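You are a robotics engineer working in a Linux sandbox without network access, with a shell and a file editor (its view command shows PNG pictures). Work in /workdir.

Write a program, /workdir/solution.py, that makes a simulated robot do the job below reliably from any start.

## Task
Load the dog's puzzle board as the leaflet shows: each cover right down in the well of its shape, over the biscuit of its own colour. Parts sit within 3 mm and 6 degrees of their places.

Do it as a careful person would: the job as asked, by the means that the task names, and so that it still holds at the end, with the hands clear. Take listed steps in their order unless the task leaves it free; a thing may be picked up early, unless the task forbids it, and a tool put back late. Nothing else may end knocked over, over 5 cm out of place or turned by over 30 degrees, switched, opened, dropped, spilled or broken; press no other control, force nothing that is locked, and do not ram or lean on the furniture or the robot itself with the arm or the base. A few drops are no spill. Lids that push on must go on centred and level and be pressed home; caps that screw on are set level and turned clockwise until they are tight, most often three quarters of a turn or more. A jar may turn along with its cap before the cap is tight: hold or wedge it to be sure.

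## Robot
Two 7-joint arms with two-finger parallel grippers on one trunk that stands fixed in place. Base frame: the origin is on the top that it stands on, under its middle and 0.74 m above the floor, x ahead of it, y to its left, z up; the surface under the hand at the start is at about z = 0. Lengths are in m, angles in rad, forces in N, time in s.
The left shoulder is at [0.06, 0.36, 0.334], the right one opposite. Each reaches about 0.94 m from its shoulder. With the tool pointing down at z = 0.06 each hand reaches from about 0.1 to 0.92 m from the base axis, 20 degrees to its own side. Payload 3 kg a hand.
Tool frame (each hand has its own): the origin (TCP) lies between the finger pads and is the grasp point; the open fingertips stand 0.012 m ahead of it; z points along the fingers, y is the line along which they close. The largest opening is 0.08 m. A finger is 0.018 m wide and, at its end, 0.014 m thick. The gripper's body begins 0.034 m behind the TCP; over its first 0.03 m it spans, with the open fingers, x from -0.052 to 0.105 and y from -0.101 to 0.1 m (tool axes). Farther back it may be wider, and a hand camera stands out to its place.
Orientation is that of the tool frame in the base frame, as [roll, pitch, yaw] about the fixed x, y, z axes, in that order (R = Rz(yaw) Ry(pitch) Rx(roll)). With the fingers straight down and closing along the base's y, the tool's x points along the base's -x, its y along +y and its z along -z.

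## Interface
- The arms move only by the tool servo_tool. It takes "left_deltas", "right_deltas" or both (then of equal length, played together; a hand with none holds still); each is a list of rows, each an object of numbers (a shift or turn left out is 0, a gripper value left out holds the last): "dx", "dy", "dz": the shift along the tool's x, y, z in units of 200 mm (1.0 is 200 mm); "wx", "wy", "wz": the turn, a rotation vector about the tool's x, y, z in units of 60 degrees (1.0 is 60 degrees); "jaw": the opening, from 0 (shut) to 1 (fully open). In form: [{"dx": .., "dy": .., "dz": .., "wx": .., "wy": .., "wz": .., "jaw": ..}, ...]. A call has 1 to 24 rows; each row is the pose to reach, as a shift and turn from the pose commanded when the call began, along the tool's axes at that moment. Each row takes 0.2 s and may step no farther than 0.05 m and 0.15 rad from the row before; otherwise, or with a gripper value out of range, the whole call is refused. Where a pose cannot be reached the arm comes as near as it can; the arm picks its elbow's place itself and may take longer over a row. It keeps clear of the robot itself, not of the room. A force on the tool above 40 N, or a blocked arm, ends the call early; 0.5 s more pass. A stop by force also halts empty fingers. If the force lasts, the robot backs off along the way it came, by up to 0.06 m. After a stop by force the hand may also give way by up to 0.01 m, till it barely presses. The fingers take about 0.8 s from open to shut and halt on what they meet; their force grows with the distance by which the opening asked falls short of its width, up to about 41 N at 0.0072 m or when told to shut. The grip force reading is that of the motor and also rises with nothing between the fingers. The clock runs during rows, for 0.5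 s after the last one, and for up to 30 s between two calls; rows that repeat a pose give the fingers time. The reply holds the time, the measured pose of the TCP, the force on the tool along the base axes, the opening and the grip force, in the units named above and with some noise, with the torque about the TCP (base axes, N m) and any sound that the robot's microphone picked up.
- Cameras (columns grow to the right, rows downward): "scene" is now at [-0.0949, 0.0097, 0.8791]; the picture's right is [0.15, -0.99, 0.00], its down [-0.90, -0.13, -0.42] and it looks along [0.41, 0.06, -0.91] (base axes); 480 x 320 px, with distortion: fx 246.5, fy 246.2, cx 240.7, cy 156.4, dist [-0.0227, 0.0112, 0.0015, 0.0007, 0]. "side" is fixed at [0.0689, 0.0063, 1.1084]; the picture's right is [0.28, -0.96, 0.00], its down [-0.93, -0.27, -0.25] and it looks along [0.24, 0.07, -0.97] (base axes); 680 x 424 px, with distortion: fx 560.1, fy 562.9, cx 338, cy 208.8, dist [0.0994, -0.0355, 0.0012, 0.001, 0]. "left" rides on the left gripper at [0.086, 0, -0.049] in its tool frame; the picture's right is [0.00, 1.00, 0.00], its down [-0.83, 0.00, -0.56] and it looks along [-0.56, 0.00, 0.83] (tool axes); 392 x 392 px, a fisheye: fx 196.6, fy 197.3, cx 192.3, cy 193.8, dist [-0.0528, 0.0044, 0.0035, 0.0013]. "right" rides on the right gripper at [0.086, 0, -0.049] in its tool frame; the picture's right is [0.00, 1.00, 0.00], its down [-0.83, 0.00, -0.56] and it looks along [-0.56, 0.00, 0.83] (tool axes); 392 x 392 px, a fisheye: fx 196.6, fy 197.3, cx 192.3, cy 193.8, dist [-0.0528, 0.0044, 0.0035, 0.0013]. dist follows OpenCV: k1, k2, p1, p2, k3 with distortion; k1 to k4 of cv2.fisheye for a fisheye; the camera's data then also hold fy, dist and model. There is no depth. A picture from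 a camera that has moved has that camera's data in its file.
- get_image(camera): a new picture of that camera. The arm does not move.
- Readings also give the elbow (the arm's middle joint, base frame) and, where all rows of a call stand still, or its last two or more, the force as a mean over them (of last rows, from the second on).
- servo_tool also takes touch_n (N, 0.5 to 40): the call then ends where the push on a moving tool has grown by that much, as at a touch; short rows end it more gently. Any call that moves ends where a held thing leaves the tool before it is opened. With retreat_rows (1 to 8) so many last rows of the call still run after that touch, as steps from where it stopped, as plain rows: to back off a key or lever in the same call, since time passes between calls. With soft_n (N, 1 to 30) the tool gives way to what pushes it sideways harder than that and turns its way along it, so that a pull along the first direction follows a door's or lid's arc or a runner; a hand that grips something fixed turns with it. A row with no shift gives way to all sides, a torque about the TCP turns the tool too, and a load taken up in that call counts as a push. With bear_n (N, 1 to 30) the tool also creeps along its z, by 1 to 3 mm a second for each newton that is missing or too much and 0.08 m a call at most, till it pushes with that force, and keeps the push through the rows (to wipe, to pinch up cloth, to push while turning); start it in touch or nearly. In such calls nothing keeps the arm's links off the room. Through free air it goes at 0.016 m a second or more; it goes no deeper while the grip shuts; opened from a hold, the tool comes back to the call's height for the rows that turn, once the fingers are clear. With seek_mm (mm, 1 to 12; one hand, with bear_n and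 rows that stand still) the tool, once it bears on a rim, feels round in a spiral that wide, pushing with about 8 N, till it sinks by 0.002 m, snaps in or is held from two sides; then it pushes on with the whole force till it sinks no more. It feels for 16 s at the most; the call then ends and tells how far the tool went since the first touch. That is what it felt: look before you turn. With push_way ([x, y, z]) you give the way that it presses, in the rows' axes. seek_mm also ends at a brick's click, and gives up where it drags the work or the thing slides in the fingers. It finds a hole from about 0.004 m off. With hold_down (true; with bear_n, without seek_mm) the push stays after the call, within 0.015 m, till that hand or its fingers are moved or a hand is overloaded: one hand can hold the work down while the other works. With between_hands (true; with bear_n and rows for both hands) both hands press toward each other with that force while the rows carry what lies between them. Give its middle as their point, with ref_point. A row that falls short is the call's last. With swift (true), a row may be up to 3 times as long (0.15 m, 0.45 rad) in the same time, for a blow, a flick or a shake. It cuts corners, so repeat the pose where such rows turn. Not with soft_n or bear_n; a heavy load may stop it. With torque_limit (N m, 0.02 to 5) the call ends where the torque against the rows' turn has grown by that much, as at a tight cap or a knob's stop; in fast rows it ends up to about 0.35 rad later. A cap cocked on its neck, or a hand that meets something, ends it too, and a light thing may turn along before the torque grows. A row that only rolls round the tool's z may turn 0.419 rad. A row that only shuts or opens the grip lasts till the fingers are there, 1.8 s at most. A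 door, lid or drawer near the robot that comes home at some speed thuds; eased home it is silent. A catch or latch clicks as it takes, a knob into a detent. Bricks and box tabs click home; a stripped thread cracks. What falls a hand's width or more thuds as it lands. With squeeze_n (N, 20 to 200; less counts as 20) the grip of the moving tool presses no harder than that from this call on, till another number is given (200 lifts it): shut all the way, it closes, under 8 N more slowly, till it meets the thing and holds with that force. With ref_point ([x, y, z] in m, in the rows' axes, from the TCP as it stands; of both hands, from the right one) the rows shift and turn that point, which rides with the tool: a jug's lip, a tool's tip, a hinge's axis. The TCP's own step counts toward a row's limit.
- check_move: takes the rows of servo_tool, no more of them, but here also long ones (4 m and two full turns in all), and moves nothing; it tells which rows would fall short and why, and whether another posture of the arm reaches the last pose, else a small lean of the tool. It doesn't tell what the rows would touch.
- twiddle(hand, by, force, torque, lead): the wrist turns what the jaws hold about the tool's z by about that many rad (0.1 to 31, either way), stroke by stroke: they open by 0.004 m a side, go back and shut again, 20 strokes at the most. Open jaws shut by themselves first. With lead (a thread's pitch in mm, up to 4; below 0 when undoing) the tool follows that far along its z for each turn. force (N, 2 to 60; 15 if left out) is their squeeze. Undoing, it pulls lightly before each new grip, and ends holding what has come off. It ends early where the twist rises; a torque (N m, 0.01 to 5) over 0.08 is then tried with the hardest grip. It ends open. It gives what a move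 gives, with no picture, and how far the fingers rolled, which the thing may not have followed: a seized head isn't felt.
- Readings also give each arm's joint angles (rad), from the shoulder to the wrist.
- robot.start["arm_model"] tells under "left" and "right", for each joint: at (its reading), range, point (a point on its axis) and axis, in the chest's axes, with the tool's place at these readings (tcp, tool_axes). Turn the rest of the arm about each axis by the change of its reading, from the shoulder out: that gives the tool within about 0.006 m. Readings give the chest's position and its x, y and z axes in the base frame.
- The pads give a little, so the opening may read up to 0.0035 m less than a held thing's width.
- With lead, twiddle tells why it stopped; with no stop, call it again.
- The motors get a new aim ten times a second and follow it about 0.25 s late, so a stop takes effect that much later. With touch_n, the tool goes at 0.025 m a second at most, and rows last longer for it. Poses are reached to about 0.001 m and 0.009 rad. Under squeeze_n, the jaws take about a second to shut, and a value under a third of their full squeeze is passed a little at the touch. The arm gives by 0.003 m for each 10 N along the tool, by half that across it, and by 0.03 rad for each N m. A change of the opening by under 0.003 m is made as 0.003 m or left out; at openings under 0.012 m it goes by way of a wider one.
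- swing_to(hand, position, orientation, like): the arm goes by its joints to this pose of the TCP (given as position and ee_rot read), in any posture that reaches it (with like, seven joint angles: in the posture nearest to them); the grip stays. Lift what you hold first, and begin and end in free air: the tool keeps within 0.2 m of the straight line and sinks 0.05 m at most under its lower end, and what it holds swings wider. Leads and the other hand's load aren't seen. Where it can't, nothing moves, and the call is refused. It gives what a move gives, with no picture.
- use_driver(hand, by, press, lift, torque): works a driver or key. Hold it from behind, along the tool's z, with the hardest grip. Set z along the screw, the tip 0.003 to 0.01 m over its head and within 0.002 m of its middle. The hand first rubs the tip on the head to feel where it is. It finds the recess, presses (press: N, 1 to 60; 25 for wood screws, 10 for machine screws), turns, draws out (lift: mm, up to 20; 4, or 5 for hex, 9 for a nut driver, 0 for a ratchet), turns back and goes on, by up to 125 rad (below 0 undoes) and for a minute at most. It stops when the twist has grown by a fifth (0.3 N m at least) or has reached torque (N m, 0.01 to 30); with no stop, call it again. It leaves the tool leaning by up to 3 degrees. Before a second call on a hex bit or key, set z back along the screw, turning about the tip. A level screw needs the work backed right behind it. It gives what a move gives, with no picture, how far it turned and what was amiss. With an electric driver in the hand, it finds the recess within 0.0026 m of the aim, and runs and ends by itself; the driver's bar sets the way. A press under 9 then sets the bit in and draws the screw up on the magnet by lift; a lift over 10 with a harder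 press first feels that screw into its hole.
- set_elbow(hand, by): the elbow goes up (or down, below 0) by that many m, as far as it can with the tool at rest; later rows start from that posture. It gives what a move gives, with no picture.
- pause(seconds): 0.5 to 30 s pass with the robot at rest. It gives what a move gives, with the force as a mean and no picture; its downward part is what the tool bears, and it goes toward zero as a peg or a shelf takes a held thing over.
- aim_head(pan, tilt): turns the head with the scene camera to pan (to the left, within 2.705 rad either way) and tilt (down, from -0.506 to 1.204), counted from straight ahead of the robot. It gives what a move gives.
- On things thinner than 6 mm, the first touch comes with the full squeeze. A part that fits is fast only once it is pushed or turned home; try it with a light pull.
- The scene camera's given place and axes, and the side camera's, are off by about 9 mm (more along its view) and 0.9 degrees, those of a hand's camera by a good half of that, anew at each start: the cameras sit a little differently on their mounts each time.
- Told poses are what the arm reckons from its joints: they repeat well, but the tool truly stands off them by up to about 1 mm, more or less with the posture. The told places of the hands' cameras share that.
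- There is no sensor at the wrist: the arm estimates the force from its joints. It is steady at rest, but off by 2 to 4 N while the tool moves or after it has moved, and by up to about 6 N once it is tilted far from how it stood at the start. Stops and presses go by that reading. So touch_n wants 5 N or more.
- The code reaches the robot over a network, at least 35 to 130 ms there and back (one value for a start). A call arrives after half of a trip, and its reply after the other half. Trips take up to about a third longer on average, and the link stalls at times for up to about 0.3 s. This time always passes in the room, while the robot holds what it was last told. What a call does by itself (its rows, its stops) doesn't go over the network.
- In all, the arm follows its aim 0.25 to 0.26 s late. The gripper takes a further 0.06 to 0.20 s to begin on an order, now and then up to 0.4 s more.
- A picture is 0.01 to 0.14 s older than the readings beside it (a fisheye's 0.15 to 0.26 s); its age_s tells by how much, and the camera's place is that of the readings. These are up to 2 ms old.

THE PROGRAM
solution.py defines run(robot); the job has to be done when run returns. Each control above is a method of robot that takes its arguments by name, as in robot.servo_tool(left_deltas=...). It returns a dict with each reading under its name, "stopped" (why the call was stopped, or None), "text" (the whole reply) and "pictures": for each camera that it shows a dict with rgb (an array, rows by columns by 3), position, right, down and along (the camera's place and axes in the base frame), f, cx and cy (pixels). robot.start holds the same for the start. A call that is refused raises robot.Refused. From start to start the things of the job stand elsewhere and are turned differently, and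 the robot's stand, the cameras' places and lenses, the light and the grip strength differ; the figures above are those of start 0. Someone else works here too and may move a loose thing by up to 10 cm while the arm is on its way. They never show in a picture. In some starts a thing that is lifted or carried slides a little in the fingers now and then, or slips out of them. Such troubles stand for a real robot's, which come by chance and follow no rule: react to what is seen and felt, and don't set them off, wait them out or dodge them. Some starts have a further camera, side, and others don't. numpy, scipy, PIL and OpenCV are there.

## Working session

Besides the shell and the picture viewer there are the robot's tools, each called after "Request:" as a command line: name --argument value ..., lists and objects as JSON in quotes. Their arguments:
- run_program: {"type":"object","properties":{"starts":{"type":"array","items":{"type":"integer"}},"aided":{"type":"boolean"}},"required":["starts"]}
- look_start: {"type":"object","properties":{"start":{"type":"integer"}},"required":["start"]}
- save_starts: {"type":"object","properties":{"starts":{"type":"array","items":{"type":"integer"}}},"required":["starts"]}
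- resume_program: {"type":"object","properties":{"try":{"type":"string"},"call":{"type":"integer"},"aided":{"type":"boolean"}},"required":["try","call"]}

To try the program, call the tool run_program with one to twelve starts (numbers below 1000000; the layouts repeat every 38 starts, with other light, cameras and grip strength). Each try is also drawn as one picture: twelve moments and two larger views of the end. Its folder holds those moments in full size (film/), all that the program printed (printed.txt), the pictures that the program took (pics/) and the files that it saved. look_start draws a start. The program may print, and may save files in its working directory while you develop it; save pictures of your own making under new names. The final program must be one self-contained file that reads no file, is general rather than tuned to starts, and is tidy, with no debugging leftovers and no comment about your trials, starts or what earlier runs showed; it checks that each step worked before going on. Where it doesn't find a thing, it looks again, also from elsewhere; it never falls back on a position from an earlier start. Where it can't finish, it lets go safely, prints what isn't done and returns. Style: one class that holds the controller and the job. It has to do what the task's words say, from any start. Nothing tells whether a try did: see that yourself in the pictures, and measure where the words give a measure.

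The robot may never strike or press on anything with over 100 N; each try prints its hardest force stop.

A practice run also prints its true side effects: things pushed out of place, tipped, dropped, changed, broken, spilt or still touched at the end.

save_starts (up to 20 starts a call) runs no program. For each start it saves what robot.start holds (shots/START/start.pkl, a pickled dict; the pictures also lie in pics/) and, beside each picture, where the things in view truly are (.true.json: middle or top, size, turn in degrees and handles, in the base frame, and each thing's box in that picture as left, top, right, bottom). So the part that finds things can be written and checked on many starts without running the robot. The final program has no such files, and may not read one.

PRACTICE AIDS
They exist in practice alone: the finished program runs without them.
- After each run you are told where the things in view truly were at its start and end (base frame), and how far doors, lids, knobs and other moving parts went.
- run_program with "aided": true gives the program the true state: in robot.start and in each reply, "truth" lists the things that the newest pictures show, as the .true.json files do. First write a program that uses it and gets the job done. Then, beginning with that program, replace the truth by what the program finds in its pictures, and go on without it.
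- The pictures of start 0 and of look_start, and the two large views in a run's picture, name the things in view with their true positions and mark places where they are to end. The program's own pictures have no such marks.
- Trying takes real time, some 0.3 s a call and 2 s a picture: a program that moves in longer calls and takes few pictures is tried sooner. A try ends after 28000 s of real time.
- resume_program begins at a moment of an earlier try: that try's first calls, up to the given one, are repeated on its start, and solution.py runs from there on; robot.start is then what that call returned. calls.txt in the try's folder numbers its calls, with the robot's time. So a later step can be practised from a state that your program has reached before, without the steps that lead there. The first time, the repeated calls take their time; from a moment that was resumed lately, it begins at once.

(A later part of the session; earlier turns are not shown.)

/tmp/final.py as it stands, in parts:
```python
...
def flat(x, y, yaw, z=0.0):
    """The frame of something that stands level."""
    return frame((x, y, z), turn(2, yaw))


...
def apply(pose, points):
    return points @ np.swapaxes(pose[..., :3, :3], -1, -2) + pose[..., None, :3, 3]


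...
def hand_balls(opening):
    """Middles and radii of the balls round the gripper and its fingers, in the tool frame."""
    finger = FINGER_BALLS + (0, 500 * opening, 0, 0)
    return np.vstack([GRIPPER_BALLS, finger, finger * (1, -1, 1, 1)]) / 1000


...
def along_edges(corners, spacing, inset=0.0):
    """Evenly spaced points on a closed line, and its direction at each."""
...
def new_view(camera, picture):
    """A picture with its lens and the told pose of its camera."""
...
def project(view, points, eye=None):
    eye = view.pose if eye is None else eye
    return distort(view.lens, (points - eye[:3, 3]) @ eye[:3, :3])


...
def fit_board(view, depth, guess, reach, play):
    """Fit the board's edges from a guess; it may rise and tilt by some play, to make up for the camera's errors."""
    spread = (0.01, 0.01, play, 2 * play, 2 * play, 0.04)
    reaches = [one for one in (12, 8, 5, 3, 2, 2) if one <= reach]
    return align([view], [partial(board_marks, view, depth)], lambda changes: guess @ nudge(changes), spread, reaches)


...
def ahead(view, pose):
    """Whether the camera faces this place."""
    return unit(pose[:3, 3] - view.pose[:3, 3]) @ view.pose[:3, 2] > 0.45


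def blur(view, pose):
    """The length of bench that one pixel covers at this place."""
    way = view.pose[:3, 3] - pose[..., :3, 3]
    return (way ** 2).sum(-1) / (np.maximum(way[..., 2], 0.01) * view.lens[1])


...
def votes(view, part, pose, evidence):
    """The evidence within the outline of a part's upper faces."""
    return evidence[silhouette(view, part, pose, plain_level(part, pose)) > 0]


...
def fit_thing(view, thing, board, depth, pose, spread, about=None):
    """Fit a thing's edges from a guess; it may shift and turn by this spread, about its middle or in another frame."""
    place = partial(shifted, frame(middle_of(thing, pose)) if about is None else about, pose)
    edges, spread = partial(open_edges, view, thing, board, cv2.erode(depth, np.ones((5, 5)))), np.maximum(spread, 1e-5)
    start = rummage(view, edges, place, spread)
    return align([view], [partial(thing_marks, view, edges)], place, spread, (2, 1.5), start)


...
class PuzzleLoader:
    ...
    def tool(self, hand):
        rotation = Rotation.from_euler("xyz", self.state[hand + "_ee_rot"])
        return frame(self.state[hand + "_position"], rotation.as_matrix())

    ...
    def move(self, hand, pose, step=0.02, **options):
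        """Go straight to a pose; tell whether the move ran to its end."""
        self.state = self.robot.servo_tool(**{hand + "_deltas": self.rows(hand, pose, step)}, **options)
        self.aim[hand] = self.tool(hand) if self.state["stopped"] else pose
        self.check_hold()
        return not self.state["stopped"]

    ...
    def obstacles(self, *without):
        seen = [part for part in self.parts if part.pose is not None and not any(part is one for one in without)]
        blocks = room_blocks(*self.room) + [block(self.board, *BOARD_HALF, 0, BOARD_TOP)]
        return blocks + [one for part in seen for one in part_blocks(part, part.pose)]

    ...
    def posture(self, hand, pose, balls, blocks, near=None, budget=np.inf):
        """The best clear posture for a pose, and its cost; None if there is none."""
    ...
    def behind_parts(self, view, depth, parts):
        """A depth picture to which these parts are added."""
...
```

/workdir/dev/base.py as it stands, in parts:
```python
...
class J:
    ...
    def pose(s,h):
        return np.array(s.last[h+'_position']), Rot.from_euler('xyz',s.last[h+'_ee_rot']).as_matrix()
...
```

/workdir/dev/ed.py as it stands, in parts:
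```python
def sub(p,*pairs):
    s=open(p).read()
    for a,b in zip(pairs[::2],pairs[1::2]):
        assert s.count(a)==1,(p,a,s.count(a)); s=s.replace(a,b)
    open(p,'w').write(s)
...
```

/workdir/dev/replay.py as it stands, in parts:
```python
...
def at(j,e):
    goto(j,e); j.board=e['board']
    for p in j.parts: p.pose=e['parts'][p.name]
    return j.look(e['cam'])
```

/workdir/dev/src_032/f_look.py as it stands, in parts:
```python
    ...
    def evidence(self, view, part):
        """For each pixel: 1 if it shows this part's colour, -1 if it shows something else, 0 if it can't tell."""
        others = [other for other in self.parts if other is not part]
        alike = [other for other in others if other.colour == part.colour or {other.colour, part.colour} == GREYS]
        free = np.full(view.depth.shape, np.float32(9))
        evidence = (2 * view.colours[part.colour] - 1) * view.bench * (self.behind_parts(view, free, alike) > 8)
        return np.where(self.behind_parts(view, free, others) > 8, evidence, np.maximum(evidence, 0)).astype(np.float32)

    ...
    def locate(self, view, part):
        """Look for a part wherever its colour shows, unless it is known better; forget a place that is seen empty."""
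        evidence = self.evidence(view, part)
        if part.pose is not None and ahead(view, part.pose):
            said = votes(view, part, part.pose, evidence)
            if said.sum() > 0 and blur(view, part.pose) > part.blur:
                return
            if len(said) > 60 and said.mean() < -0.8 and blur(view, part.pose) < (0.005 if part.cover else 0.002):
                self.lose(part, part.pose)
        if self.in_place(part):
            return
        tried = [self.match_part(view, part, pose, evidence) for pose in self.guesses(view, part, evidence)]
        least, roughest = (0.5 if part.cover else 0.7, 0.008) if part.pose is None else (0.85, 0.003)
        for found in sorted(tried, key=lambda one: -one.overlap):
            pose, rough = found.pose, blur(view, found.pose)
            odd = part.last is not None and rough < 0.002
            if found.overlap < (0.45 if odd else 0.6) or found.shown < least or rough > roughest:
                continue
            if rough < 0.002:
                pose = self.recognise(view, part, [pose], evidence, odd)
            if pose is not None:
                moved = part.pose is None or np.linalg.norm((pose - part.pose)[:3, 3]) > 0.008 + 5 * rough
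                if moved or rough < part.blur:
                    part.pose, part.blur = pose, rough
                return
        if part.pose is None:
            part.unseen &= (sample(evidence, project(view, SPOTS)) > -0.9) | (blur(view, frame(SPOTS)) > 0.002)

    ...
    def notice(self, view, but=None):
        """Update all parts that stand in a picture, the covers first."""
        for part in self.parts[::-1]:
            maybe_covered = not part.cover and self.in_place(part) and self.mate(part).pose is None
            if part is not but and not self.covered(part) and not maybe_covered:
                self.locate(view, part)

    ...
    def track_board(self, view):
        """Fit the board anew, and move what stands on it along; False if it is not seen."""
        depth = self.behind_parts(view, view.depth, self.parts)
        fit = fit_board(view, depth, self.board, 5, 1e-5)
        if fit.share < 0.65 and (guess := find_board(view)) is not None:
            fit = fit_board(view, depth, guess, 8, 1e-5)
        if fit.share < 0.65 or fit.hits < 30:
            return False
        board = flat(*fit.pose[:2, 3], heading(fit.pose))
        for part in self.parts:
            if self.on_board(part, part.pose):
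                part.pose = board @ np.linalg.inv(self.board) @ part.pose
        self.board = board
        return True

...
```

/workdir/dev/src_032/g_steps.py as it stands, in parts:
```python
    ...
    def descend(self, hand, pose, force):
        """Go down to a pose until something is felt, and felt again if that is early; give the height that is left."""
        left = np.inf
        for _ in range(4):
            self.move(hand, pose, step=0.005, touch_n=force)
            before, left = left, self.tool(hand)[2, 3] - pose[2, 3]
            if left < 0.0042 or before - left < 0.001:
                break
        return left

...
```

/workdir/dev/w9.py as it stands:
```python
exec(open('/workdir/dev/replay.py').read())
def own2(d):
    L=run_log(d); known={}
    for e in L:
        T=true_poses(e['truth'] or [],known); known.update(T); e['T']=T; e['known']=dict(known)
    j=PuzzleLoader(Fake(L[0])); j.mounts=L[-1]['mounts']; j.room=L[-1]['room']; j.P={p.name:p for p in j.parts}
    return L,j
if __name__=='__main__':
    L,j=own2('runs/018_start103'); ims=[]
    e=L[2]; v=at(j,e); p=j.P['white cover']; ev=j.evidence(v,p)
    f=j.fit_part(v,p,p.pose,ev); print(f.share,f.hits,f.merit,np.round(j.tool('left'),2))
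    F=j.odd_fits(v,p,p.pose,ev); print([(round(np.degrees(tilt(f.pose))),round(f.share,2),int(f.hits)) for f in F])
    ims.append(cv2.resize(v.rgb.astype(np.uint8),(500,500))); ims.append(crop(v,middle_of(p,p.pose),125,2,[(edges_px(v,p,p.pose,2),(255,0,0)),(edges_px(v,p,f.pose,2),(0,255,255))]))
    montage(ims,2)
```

```bash
cd /workdir && python - <<'E'
def load(p):
    t=0; out={}
    for l in open(p):
        n,tt,_,name=l.split(); out[int(n)]=(name[:5],round(float(tt)-t,1)); t=float(tt)
    return out
a,b=load('runs/034_start142/calls.txt'),load('runs/035_start142/calls.txt')
print(' | '.join(f'{n} {a[n][0]} {a[n][1]}/{b[n][1]}' for n in range(136,195)))
E
sed -n '13,30p' runs/035_start142/dev.txt | cut -c1-170
```

```text
136 servo 0.9/0.9 | 137 servo 1.1/1.2 | 138 pause 1.1/1.0 | 139 get_i 0.0/0.1 | 140 servo 1.4/1.4 | 141 swing 2.6/2.9 | 142 pause 1.0/1.1 | 143 get_i 0.1/0.0 | 144 servo 1.0/1.0 | 145 check 0.0/0.0 | 146 servo 1.9/2.0 | 147 servo 1.6/1.5 | 148 servo 1.1/1.1 | 149 swing 1.0/1.1 | 150 swing 0.8/1.0 | 151 swing 1.0/1.0 | 152 pause 1.1/1.0 | 153 get_i 0.0/0.0 | 154 servo 1.1/1.1 | 155 servo 1.9/2.0 | 156 servo 1.2/1.1 | 157 servo 1.3/1.2 | 158 pause 1.0/1.0 | 159 get_i 0.0/0.1 | 160 servo 1.3/1.2 | 161 swing 4.3/4.3 | 162 pause 1.0/1.0 | 163 get_i 0.1/0.1 | 164 servo 1.0/1.0 | 165 check 0.1/0.0 | 166 servo 1.9/2.2 | 167 servo 1.5/1.5 | 168 servo 1.2/1.1 | 169 swing 1.1/1.2 | 170 swing 1.2/1.1 | 171 swing 1.1/1.1 | 172 swing 1.1/1.1 | 173 swing 1.3/1.3 | 174 swing 1.3/1.3 | 175 swing 1.3/1.3 | 176 pause 1.0/1.0 | 177 get_i 0.0/0.1 | 178 servo 1.1/1.1 | 179 servo 2.0/2.0 | 180 servo 0.9/0.9 | 181 servo 1.2/1.1 | 182 pause 1.0/1.1 | 183 get_i 0.0/0.0 | 184 servo 1.7/3.3 | 185 swing 2.0/2.6 | 186 swing 1.7/1.7 | 187 swing 2.4/2.6 | 188 swing 2.1/2.6 |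 189 pause 1.1/1.0 | 190 get_i 0.0/0.1 | 191 servo 1.0/0.9 | 192 check 0.1/0.1 | 193 servo 1.9/1.9 | 194 servo 2.1/2.1
[111] t=139 green biscuit right final=False cost 8.1 lean -15 w36 sh10
   [116] p21 inspect share 0.84 err [ 0.6 -0.7  0.   0.1] tilt 0
   [135] down: left 2.1 [0.3, -2.4, 2.0] opening 0.0359
   [139] p22 inspect share 0.8 err [0.4 0.5 0.  0.6] tilt 0
[139] t=172 green biscuit right final=True cost 0.7 lean 0 w18 sh0
   [143] p23 inspect share 0.84 err [ 1.  -0.1  0.  -0.4] tilt 0
   [153] p24 sight [-0.3 -0.  -0.1 -0.7 -0. ] 0.76 board [0.7 0.1] 0.99 true [-0.5  0.7 -0.3  0.2] 0
   [155] down: left 2.9 [0.5, -1.7, 1.8] opening 0.0172
   [159] p25 inspect SEAT est [ 0.8 -0.4  0.  -0.2] ok=True true [ 0.1 -1.   0.   0. ] share 0.78 err [ 1.2  0.   0.  -0. ] tilt 0
[159] t=194 white biscuit right final=True cost 3.0 lean 0 w18 sh0
   [163] p26 inspect share 0.8 err [ 0.6 -0.6  0.  -0.9] tilt 0
   [177] p27 sight [-0.  -0.  -0.3 -0.3 -0.2] 0.81 board [-0.1 -0.2] 0.99 true [ 0.8  0.6 -0.6 -0.7] 1
   [179] down: left 2.9 [1.1, -0.7, 2.3] opening 0.0172
   [183] p28 inspect SEAT est [ 0.4 -1.5  0.   0.4] ok=True true [ 0.6 -1.7  0.   0. ] share 0.77 err [ 0.5 -0.7  0.   0.6] tilt 0
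[183] t=222 yellow biscuit left final=False cost 3.7 lean -15 w18 sh0
   [190] p29 inspect share 0.76 err [ 0.4 -0.4  0.  -0.1] tilt 0
   [230] down: left 1.5 [0.7, 0.8, 1.5] opening 0.0172
   [234] p30 inspect share 0.8 err [ 0.1 -1.6  0.   0.4] tilt 0
```

```bash
cd /workdir && cat > solution.py <<'E'
def run(robot):
    print(robot.start["stopped"])
E
```

```text
(no output)
```

Request:
resume_program --try "034_start142" --call 183

```text
start 142: the program ran to its end; ended at 216 s after 0 calls; force stops 1, the hardest at 40 N; side effects: none; picture: runs/039_start142/film.png
truly, at the start (base frame, m): puzzle board middle [0.373, -0.106, 0.013], turned -85.0 degrees; bone biscuit middle [0.416, -0.422, 0.008], turned -140.0 degrees; round cover middle [0.449, 0.126, 0.028], turned -98.0 degrees; bone biscuit middle [0.311, 0.165, 0.008], turned -164.0 degrees; square cover middle [0.377, -0.346, 0.028], turned -63.0 degrees; bone biscuit middle [0.318, -0.566, 0.008], turned -125.0 degrees; six-sided cover middle [0.367, 0.237, 0.028], turned -96.0 degrees; bone biscuit middle [0.274, -0.369, 0.008], turned 138.0 degrees; three-sided cover middle [0.4, -0.509, 0.028], turned 100.0 degrees; bone biscuit middle [0.131, 0.141, 0.008], turned 125.0 degrees; five-sided cover middle [0.244, 0.304, 0.028], turned -139.0 degrees; leaflet middle [0.621, -0.095, 0.133], turned -90.0 degrees; dog toys carton middle [0.565, 0.35, 0.045], turned -93.0 degrees; dog leads carton middle [0.57, -0.54, 0.045], turned -88.0 degrees
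truly, at the end (base frame, m): puzzle board middle [0.373, -0.105, 0.013], turned -85.0 degrees; bone biscuit middle [0.413, 0.0, 0.016], turned -85.0 degrees; round cover middle [0.449, 0.126, 0.028], turned -98.0 degrees; bone biscuit middle [0.422, -0.102, 0.016], turned -85.0 degrees; square cover middle [0.377, -0.346, 0.028], turned -63.0 degrees; bone biscuit middle [0.431, -0.204, 0.016], turned -85.0 degrees; six-sided cover middle [0.367, 0.237, 0.028], turned -96.0 degrees; bone biscuit middle [0.274, -0.369, 0.008], turned 138.0 degrees; three-sided cover middle [0.4, -0.509, 0.028], turned 100.0 degrees; bone biscuit middle [0.326, -0.171, 0.016], turned -85.0 degrees; five-sided cover middle [0.244, 0.304, 0.028], turned -139.0 degrees; leaflet middle [0.621, -0.095, 0.133], turned -90.0 degrees; dog leads carton middle [0.57, -0.54, 0.045], turned -88.0 degrees
None
```

Request:
resume_program --try "034_start142" --call 156

```text
start 142: the program ran to its end; ended at 185 s after 0 calls; force stops 0; side effects: dp board is still touched; picture: runs/040_start142/film.png
truly, at the start (base frame, m): puzzle board middle [0.373, -0.106, 0.013], turned -85.0 degrees; bone biscuit middle [0.416, -0.422, 0.008], turned -140.0 degrees; round cover middle [0.449, 0.126, 0.028], turned -98.0 degrees; bone biscuit middle [0.311, 0.165, 0.008], turned -164.0 degrees; square cover middle [0.377, -0.346, 0.028], turned -63.0 degrees; bone biscuit middle [0.318, -0.566, 0.008], turned -125.0 degrees; six-sided cover middle [0.367, 0.237, 0.028], turned -96.0 degrees; bone biscuit middle [0.274, -0.369, 0.008], turned 138.0 degrees; three-sided cover middle [0.4, -0.509, 0.028], turned 100.0 degrees; bone biscuit middle [0.131, 0.141, 0.008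], turned 125.0 degrees; five-sided cover middle [0.244, 0.304, 0.028], turned -139.0 degrees; leaflet middle [0.621, -0.095, 0.133], turned -90.0 degrees; dog toys carton middle [0.565, 0.35, 0.045], turned -93.0 degrees; dog leads carton middle [0.57, -0.54, 0.045], turned -88.0 degrees
truly, at the end (base frame, m): puzzle board middle [0.373, -0.105, 0.013], turned -85.0 degrees; bone biscuit middle [0.413, 0.0, 0.016], turned -85.0 degrees; round cover middle [0.449, 0.126, 0.028], turned -98.0 degrees; bone biscuit middle [0.422, -0.102, 0.016], turned -85.0 degrees; square cover middle [0.377, -0.346, 0.028], turned -63.0 degrees; bone biscuit middle [0.431, -0.204, 0.016], turned -85.0 degrees; six-sided cover middle [0.367, 0.237, 0.028], turned -96.0 degrees; bone biscuit middle [0.274, -0.369, 0.008], turned 138.0 degrees; three-sided cover middle [0.4, -0.509, 0.028], turned 100.0 degrees; bone biscuit middle [0.131, 0.141, 0.008], turned 125.0 degrees; five-sided cover middle [0.244, 0.304, 0.028], turned -139.0 degrees; leaflet middle [0.621, -0.095, 0.133], turned -90.0 degrees; dog toys carton middle [0.565, 0.35, 0.045], turned -93.0 degrees
None
```

Request:
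resume_program --try "034_start142" --call 179

```text
start 142: the program ran to its end; ended at 213 s after 0 calls; force stops 1, the hardest at 40 N; side effects: dp board is still touched; dp treat4 is still touched; picture: runs/041_start142/film.png
truly, at the start (base frame, m): puzzle board middle [0.373, -0.106, 0.013], turned -85.0 degrees; bone biscuit middle [0.416, -0.422, 0.008], turned -140.0 degrees; round cover middle [0.449, 0.126, 0.028], turned -98.0 degrees; bone biscuit middle [0.311, 0.165, 0.008], turned -164.0 degrees; square cover middle [0.377, -0.346, 0.028], turned -63.0 degrees; bone biscuit middle [0.318, -0.566, 0.008], turned -125.0 degrees; six-sided cover middle [0.367, 0.237, 0.028], turned -96.0 degrees; bone biscuit middle [0.274, -0.369, 0.008], turned 138.0 degrees; three-sided cover middle [0.4, -0.509, 0.028], turned 100.0 degrees; bone biscuit middle [0.131, 0.141, 0.008], turned 125.0 degrees; five-sided cover middle [0.244, 0.304, 0.028], turned -139.0 degrees; leaflet middle [0.621, -0.095, 0.133], turned -90.0 degrees; dog toys carton middle [0.565, 0.35, 0.045], turned -93.0 degrees; dog leads carton middle [0.57, -0.54, 0.045], turned -88.0 degrees
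truly, at the end (base frame, m): puzzle board middle [0.373, -0.105, 0.013], turned -85.0 degrees; bone biscuit middle [0.413, 0.0, 0.016], turned -85.0 degrees; round cover middle [0.449, 0.126, 0.028], turned -98.0 degrees; bone biscuit middle [0.422, -0.102, 0.016], turned -85.0 degrees; bone biscuit middle [0.431, -0.204, 0.016], turned -85.0 degrees; six-sided cover middle [0.367, 0.237, 0.028], turned -96.0 degrees; bone biscuit middle [0.274, -0.369, 0.008], turned 138.0 degrees; three-sided cover middle [0.4, -0.509, 0.028], turned 100.0 degrees; bone biscuit middle [0.326, -0.171, 0.016], turned -85.0 degrees; five-sided cover middle [0.244, 0.304, 0.028], turned -139.0 degrees; leaflet middle [0.621, -0.095, 0.133], turned -90.0 degrees; dog leads carton middle [0.57, -0.54, 0.045], turned -88.0 degrees
stopped in row 6 (right hand): the force on the tool passed its limit at 40 N (the readings are from after the stop); the commanded pose is now the measured one
```

```bash
cd /workdir && cp dev/final_033.py solution.py && python - <<'E'
import cv2,glob,numpy as np,os
fs=sorted(glob.glob('/workdir/runs/034_start141/pics/*.png'))[4:]
names=[os.path.basename(f)[:-4] for f in fs]; print(' '.join(names))
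sc=[i for i,n in enumerate(names) if 'scene' in n]
pick=[]
for i in sc[1:-1]: pick+= [i-2,i-1,i,i+1]
ims=[]
for i in pick[:8]:
    im=cv2.resize(cv2.imread(fs[i]),(392,392)); cv2.putText(im,names[i],(5,18),0,0.6,(0,255,255),2); ims.append(im)
while len(ims)<8: ims.append(np.zeros_like(ims[0]))
cv2.imwrite('v/q141b.png',np.vstack([np.hstack(ims[:4]),np.hstack(ims[4:])]))
E
```

```text
007_scene 012_left 016_left 020_left 027_right 031_right 034_right 043_left 048_left 099_left 104_left 118_left 125_left 133_right 147_right 153_right 161_left 174_left 178_left 194_left 200_left 208_right 222_right 230_scene 235_left 247_left 254_left 258_left 262_left 279_left 286_left 290_left 304_left 310_left 314_left 324_left 330_left 335_left 355_left 361_left 369_right 387_right 406_scene 411_right 430_right 436_right 443_left 448_scene
```

View /workdir/v/q141b.png

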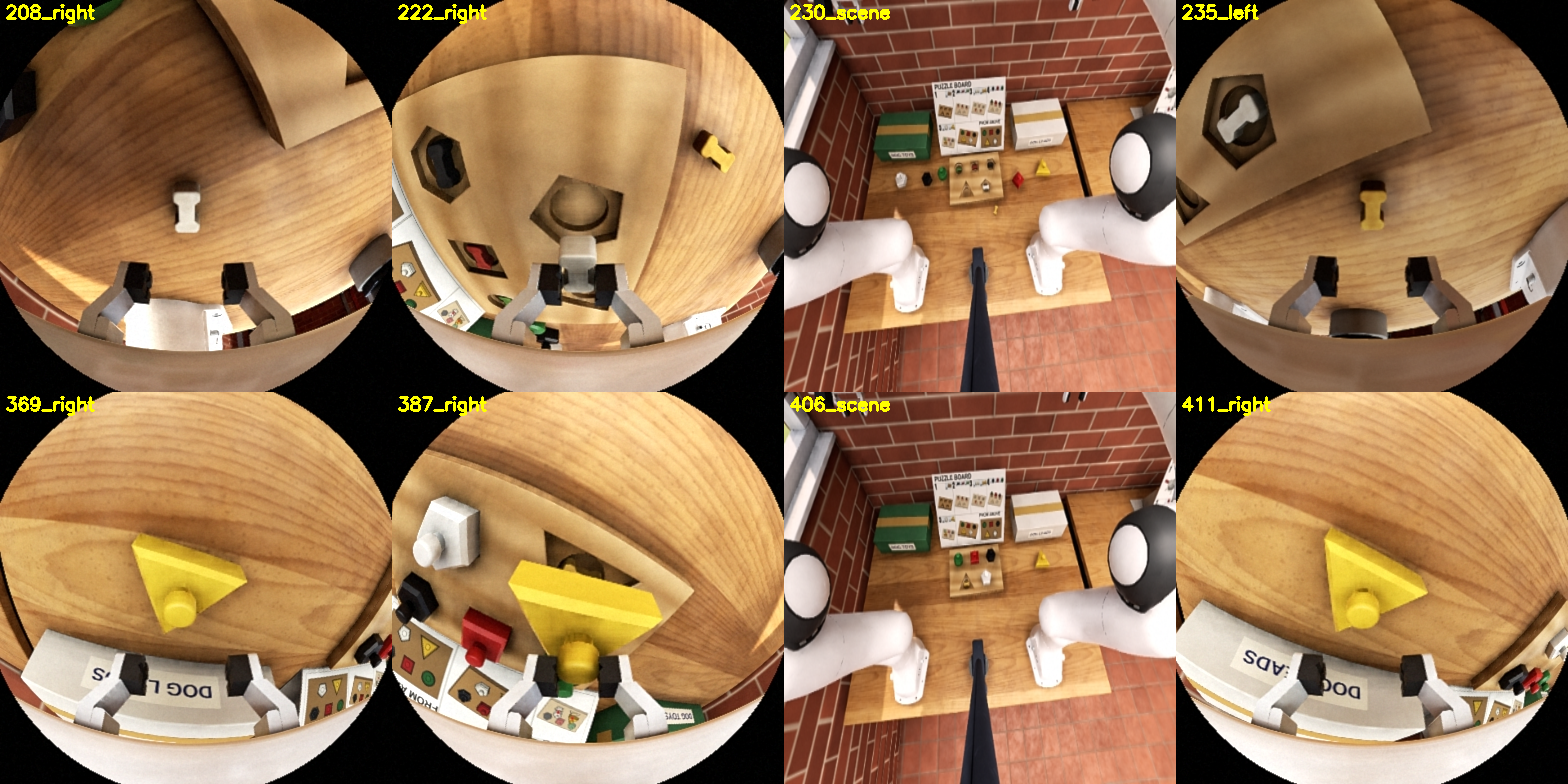

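```bash
cd /workdir && export OMP_NUM_THREADS=1 && cat > dev/q3.py <<'E'
exec(open('/workdir/dev/w9.py').read().split("if __name__")[0])
import json
L,j=own2('runs/035_start141')
e=[e for e in L if e['held'] and e['held'][0]=='yellow cover'][-1]; print(e['cam'],e['state']['right_position'],e['state']['right_ee_rot'])
for name in ('387_right','430_right'):
    pic=json.load(open(f'runs/034_start141/pics/{name}.json')); pic['rgb']=cv2.imread(f'runs/034_start141/pics/{name}.png')[...,::-1]
    told=new_view('right',pic).told; ref=new_view('right',e['pic']).told
    at(j,e); tool=told@np.linalg.inv(ref)@j.tool('right')
    st=dict(e['state'],right_position=tool[:3,3],right_ee_rot=Rotation.from_matrix(tool[:3,:3]).as_euler('xyz'))
    q=j.posture('right',tool,hand_balls(.02),j.obstacles()[:1]); st['right_joint angles']=q.angles
    v=at(j,dict(e,pic=pic,state=st)); p=j.held.part
    best=max((fit_thing(v,p,j.board,v.depth,tool@j.held.pose@flat(0,0,a),3*p.slide,tool) for a in np.arange(0,2.1,.15)),key=lambda f:f.share); j.held.pose=np.linalg.inv(tool)@best.pose
    depth=j.behind_parts(v,v.depth,j.parts); f=fit_board(v,depth,j.board,5,1e-5)
    print(name,tool[:3,3],'part share',round(best.share,2),'board share',round(f.share,2),'hits',f.hits,'sought',f.marks.sought,'shift mm',1000*((f.pose-j.board)@p.seat)[:2,3])
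E
python dev/q3.py; cat > dev/q4.py <<'E'
exec(open('/workdir/dev/w9.py').read().split("if __name__")[0])
R=[]
for d in sorted(glob.glob('runs/0[23]*/log.pkl')):
    d=d[:-8]
    try: L,j=own2(d)
    except Exception as e: continue
    for i,e in enumerate(L):
        if e['held'] and e['held'][0] in('yellow cover','white cover') and 'sight' in e['tag']:
            v=at(j,e); f=fit_board(v,j.behind_parts(v,v.depth,j.parts),j.board,5,1e-5)
            R.append((int(f.hits),int(f.marks.sought),round(float(f.share),2),round(1000*float(np.linalg.norm(((f.pose-j.board)@j.held.part.seat)[:2,3])),1),e['held'][0][0],d[5:]))
R.sort(); print(len(R)); [print(r) for r in R[:10]]; print('lowest shares',sorted(r[2] for r in R)[:8],'shift pct',np.percentile([r[3] for r in R],[50,90,100]))
E
python dev/q4.py
```

```text
right [0.3205, 0.053, 0.1161] [3.14, -0.002, -2.589]
387_right [0.3 0.1 0.1] part share 0.93 board share 0.63 hits 52 sought 83 shift mm [ 0.4 -0.2]
430_right [0.3 0.1 0.1] part share 0.92 board share 0.69 hits 57 sought 83 shift mm [ 0.4 -0.2]
62
(35, 121, 0.29, 6.1, 'w', '025_start115')
(35, 133, 0.26, 2.8, 'y', '025_start115')
(46, 155, 0.3, 4.5, 'w', '025_start114')
(52, 77, 0.68, 3.6, 'y', '020_start102')
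(54, 80, 0.68, 1.7, 'y', '020_start102')
(54, 80, 0.68, 2.3, 'y', '021_start65')
(55, 82, 0.67, 1.1, 'y', '023_start65')
(56, 83, 0.67, 2.7, 'y', '026_start116')
(56, 84, 0.67, 2.8, 'y', '026_start116')
(61, 98, 0.62, 0.9, 'y', '026_start116')
lowest shares [0.26, 0.29, 0.3, 0.51, 0.62, 0.67, 0.67, 0.67] shift pct [0.9 2.7 6.1]
```

```bash
cd /workdir && export OMP_NUM_THREADS=1 && grep -h -E "Trouble|sight" runs/025_start115/dev.txt runs/025_start114/dev.txt | cut -c1-110 | tail -24; cat > dev/q5.py <<'E'
exec(open('/workdir/dev/w9.py').read().split("if __name__")[0])
rng=np.random.default_rng(0); good=[]; bad=[]; ims=[]
for d in sorted(glob.glob('runs/0[23]*/log.pkl')):
    d=d[:-8]
    try: L,j=own2(d)
    except Exception as e: continue
    for i,e in enumerate(L):
        if e['held'] and 'sight' in e['tag'] and (e['held'][0]=='yellow cover' or i%5==0):
            v=at(j,e); depth=j.behind_parts(v,v.depth,j.parts); f=fit_board(v,depth,j.board,5,1e-5); good.append(f.share)
            if f.share<.6: print(d,i,e['held'][0],round(f.share,2),f.hits); im=v.rgb.astype(np.uint8).copy(); [cv2.circle(im,tuple(np.int32(q)),1,(0,255,255),-1) for q in project(v,apply(j.board,np.vstack([along_edges(r,.004)[0] for r in RIMS])))]; ims.append(im[...,::-1])
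            for k in range(8):
                a=rng.uniform(0,6.3); r=rng.uniform(.006,.06); g=fit_board(v,depth,j.board@flat(r*np.cos(a),r*np.sin(a),rng.normal(0,.05)),5,1e-5)
                if np.linalg.norm(((g.pose-f.pose)@j.held.part.seat)[:2,3])>.003 and g.hits>=30: bad.append(g.share)
print('true board',len(good),np.percentile(good,[0,2,5,10,50]).round(2).tolist()); print('wrong board',len(bad),np.percentile(bad,[50,90,99,100]).round(2).tolist(),'>.5',np.sum(np.array(bad)>.5),'>.55',np.sum(np.array(bad)>.55),'>.65',np.sum(np.array(bad)>.65))
cv2.imwrite('v/q5.png',np.hstack(ims[:4]))
E
python dev/q5.py
```

```text
Trouble: the green biscuit doesn't lie as it seemed to
Trouble: no grip reaches the green biscuit
Trouble: the black biscuit is nowhere to be seen
Trouble: the green biscuit doesn't lie as it seemed to
Trouble: no grip reaches the green biscuit
Trouble: it found no way there; nothing moved
Trouble: it found no way there; nothing moved
Trouble: it found no way there; nothing moved
   [128] p14 sight [-0.2  0.5 -0.6  0.1  0.1] 0.6 board [-0.2 -0.3] 0.9 true [ 0.1  0.6 -0.5 -0.9] 1
   [153] p17 sight [-0.8 -0.3  1.1 -2.2 -0.3] 0.78 board [-0.  -0.4] 0.95 true [ 0.1  0.5  0.  -0.1] 0
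   [182] p20 sight [-0.6  0.7 -0.4 -0.8  0.7] 0.51 board [-10.5 -88.2] 1.0 true [-0.   0.8  0.2 -0.5] 0
Trouble: the board has been moved
   [218] p23 sight [-1.2  0.5  0.1 -1.2  0.7] 0.7 board [-1.3 -0.3] 0.89 true [ 0.4  0.6 -0.1  0.1] 0
   [269] p28 sight [-0.  -0.1 -0.6  0.7  0.2] 0.56 board [ 1.1 -0.9] 1.0 true [-1.   0.4  0.3  0.1] 0
   [294] p31 sight [-0.5  0.5  0.1 -0.9  0.5] 0.65 board [12.6 10.3] 0.92 true [ 1.1  0.2 -0.4 -0.6] 0
   [314] p34 sight [-0.7  0.8 -0.9 -0.1  0.2] 0.91 board [63.3 72.8] 0.99 true [ 0.6  0.2 -1.   0.2] 0
Trouble: the board has been moved
   [340] p37 sight [-0.8 -0.3 -0.2 -0.8 -0.1] 0.93 board [-0.4 -0.6] 0.99 true [ 0.1  0.7 -0.2 -0.5] 0
   [360] p40 sight [-0.5 -0.2  0.2 -0.2  0.5] 0.88 board [ 0.2 -0. ] 0.99 true [ 2.1  0.1 -0.1  0. ] 0
   [392] p43 sight [ 1.   1.  -0.4  0.   0. ] 0.83 board [-16.   -7.1] 0.9 true [1.3 0.6 0.1 0.4] 0
   [423] p46 sight [ 0.3 -0.6 -0.2 -0.   0.1] 0.91 board [  0.2 -90.5] 0.79 true [ 0.2  0.9 -0.1 -0.3] 0
Trouble: the board has been moved
   [462] p49 sight [ 0.5 -0.5 -0.5  0.1 -0.1] 0.83 board [-0.5  0. ] 0.98 true [-0.   0.7  0.3  0.2] 0
   [494] p53 sight [-0.1  0.9 -0.2 -0.6  0.5] 0.83 board [-0.6  0.3] 0.99 true [ 0.4 -0.   0.   0.6] 0
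runs/025_start114 20 green biscuit 0.16 31
runs/025_start114 46 yellow cover 0.51 75
runs/025_start115 30 red cover 0.1 24
runs/025_start115 39 yellow cover 0.26 35
true board 108 [0.1, 0.3, 0.67, 0.72, 0.97]
wrong board 425 [0.23, 0.43, 0.58, 0.78] >.5 19 >.55 5 >.65 1
```

View /workdir/v/q5.png

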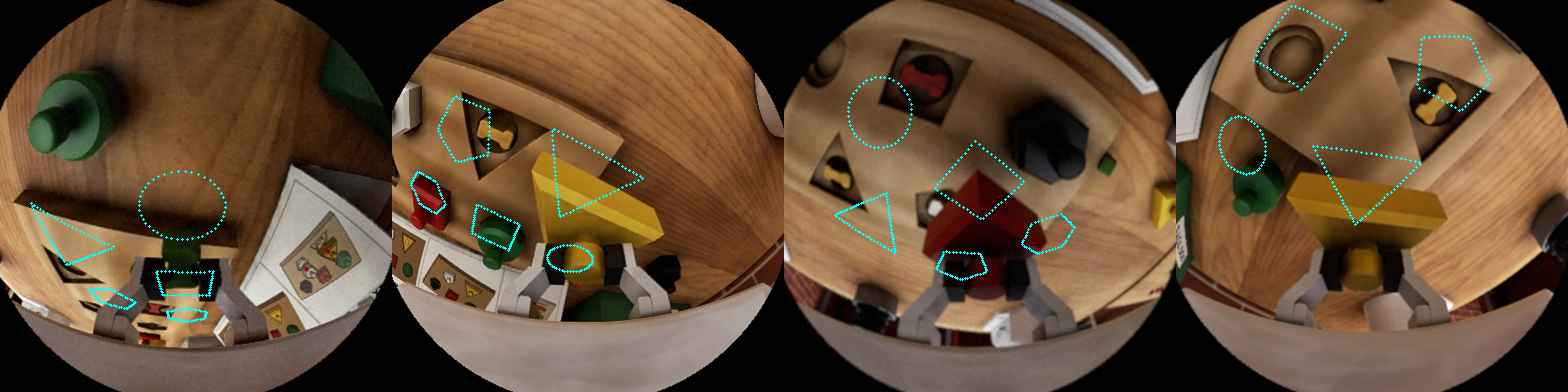

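```bash
cd /workdir && export OMP_NUM_THREADS=1 && python - <<'E'
exec(open('dev/ed.py').read())
sub('src/f_look.py',"< (0.005 if part.cover else 0.002):","< (0.008 if part.cover else 0.002):",
"""            fit = fit_board(view, depth, guess, 8, 1e-5)
        if fit.share < 0.65 or fit.hits < 30:""","""            elsewhere = fit_board(view, depth, guess, 8, 1e-5)
            fit = elsewhere if elsewhere.share > 0.65 else fit
        if fit.share < 0.55 or fit.hits < 30:""")
sub('src/g_steps.py',"self.move(hand, pose, step=0.005, touch_n=force)","self.move(hand, pose, step=0.0025, touch_n=force)")
E
cat > dev/q6.py <<'E'
exec(open('/workdir/dev/w9.py').read().split("if __name__")[0])
R=[]
for d in sorted(glob.glob('runs/0[23]*/log.pkl'))[int(sys.argv[1])::2]:
    d=d[:-8]
    if '025_' in d: continue
    try: L,j=own2(d)
    except Exception as e: continue
    if not L[-1]['truth']: continue
    for i,e in enumerate(L):
        if e['cam']=='scene' or i<8: continue
        eye=SimpleNamespace(pose=new_view(e['cam'],dict(e['pic'],rgb=np.zeros((4,4,3)))).told,lens=(1,197))
        todo=[n for n,P in e['parts'].items() if 'cover' in n and P is not None and not(e['held'] and e['held'][0]==n) and ahead(eye,P) and .005<blur(eye,P)<.008 and n in e['known'] and np.linalg.norm((P-e['known'][n])[:2,3])<.012]
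        if not todo: continue
        v=at(j,e)
        for n in todo:
            p=j.P[n]; s=votes(v,p,p.pose,j.evidence(v,p))
            if len(s)>60: R.append((round(float(s.mean()),2),len(s),d[5:],i,n))
R.sort(); print(len(R),R[:4])
E
(python dev/q6.py 0 > /tmp/q6a.txt 2>&1 &); python dev/q6.py 1; sleep 15; cat /tmp/q6a.txt
cat > dev/q7.py <<'E'
exec(open('/workdir/dev/w9.py').read().split("if __name__")[0])
L,j=own2('runs/035_start141'); v=at(j,L[9]); 
for p in j.parts: p.blur=.001
j.notice(v); print(j.P['red cover'].pose[:3,3]*1000, L[9]['T']['red cover'][:3,3]*1000,[p.name for p in j.parts if p.pose is None])
E
python dev/q7.py
```

```text
518 [(-0.01, 303, '027_start122', 75, 'white cover'), (0.0, 177, '023_start110', 9, 'yellow cover'), (0.0, 180, '027_start122', 88, 'green cover'), (0.0, 215, '021_start107', 10, 'red cover')]
311 [(-0.03, 296, '023_start111', 11, 'black cover'), (0.0, 215, '035_start142', 10, 'black cover'), (0.0, 241, '027_start121', 45, 'green cover'), (0.0, 246, '027_start123', 55, 'yellow cover')]
[ 287.9 -222.9    0. ] [ 286. -225.    0.] []
```

```bash
cd /workdir && cat src/*.py > solution.py && cp solution.py dev/final_042.py && awk 'length>120' solution.py; diff dev/final_033.py solution.py
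```

```text
1422c1422
<             if len(said) > 60 and said.mean() < -0.8 and blur(view, part.pose) < (0.005 if part.cover else 0.002):
---
>             if len(said) > 60 and said.mean() < -0.8 and blur(view, part.pose) < (0.008 if part.cover else 0.002):
1485,1486c1485,1487
<             fit = fit_board(view, depth, guess, 8, 1e-5)
<         if fit.share < 0.65 or fit.hits < 30:
---
>             elsewhere = fit_board(view, depth, guess, 8, 1e-5)
>             fit = elsewhere if elsewhere.share > 0.65 else fit
>         if fit.share < 0.55 or fit.hits < 30:
1588c1589
<             self.move(hand, pose, step=0.005, touch_n=force)
---
>             self.move(hand, pose, step=0.0025, touch_n=force)
```

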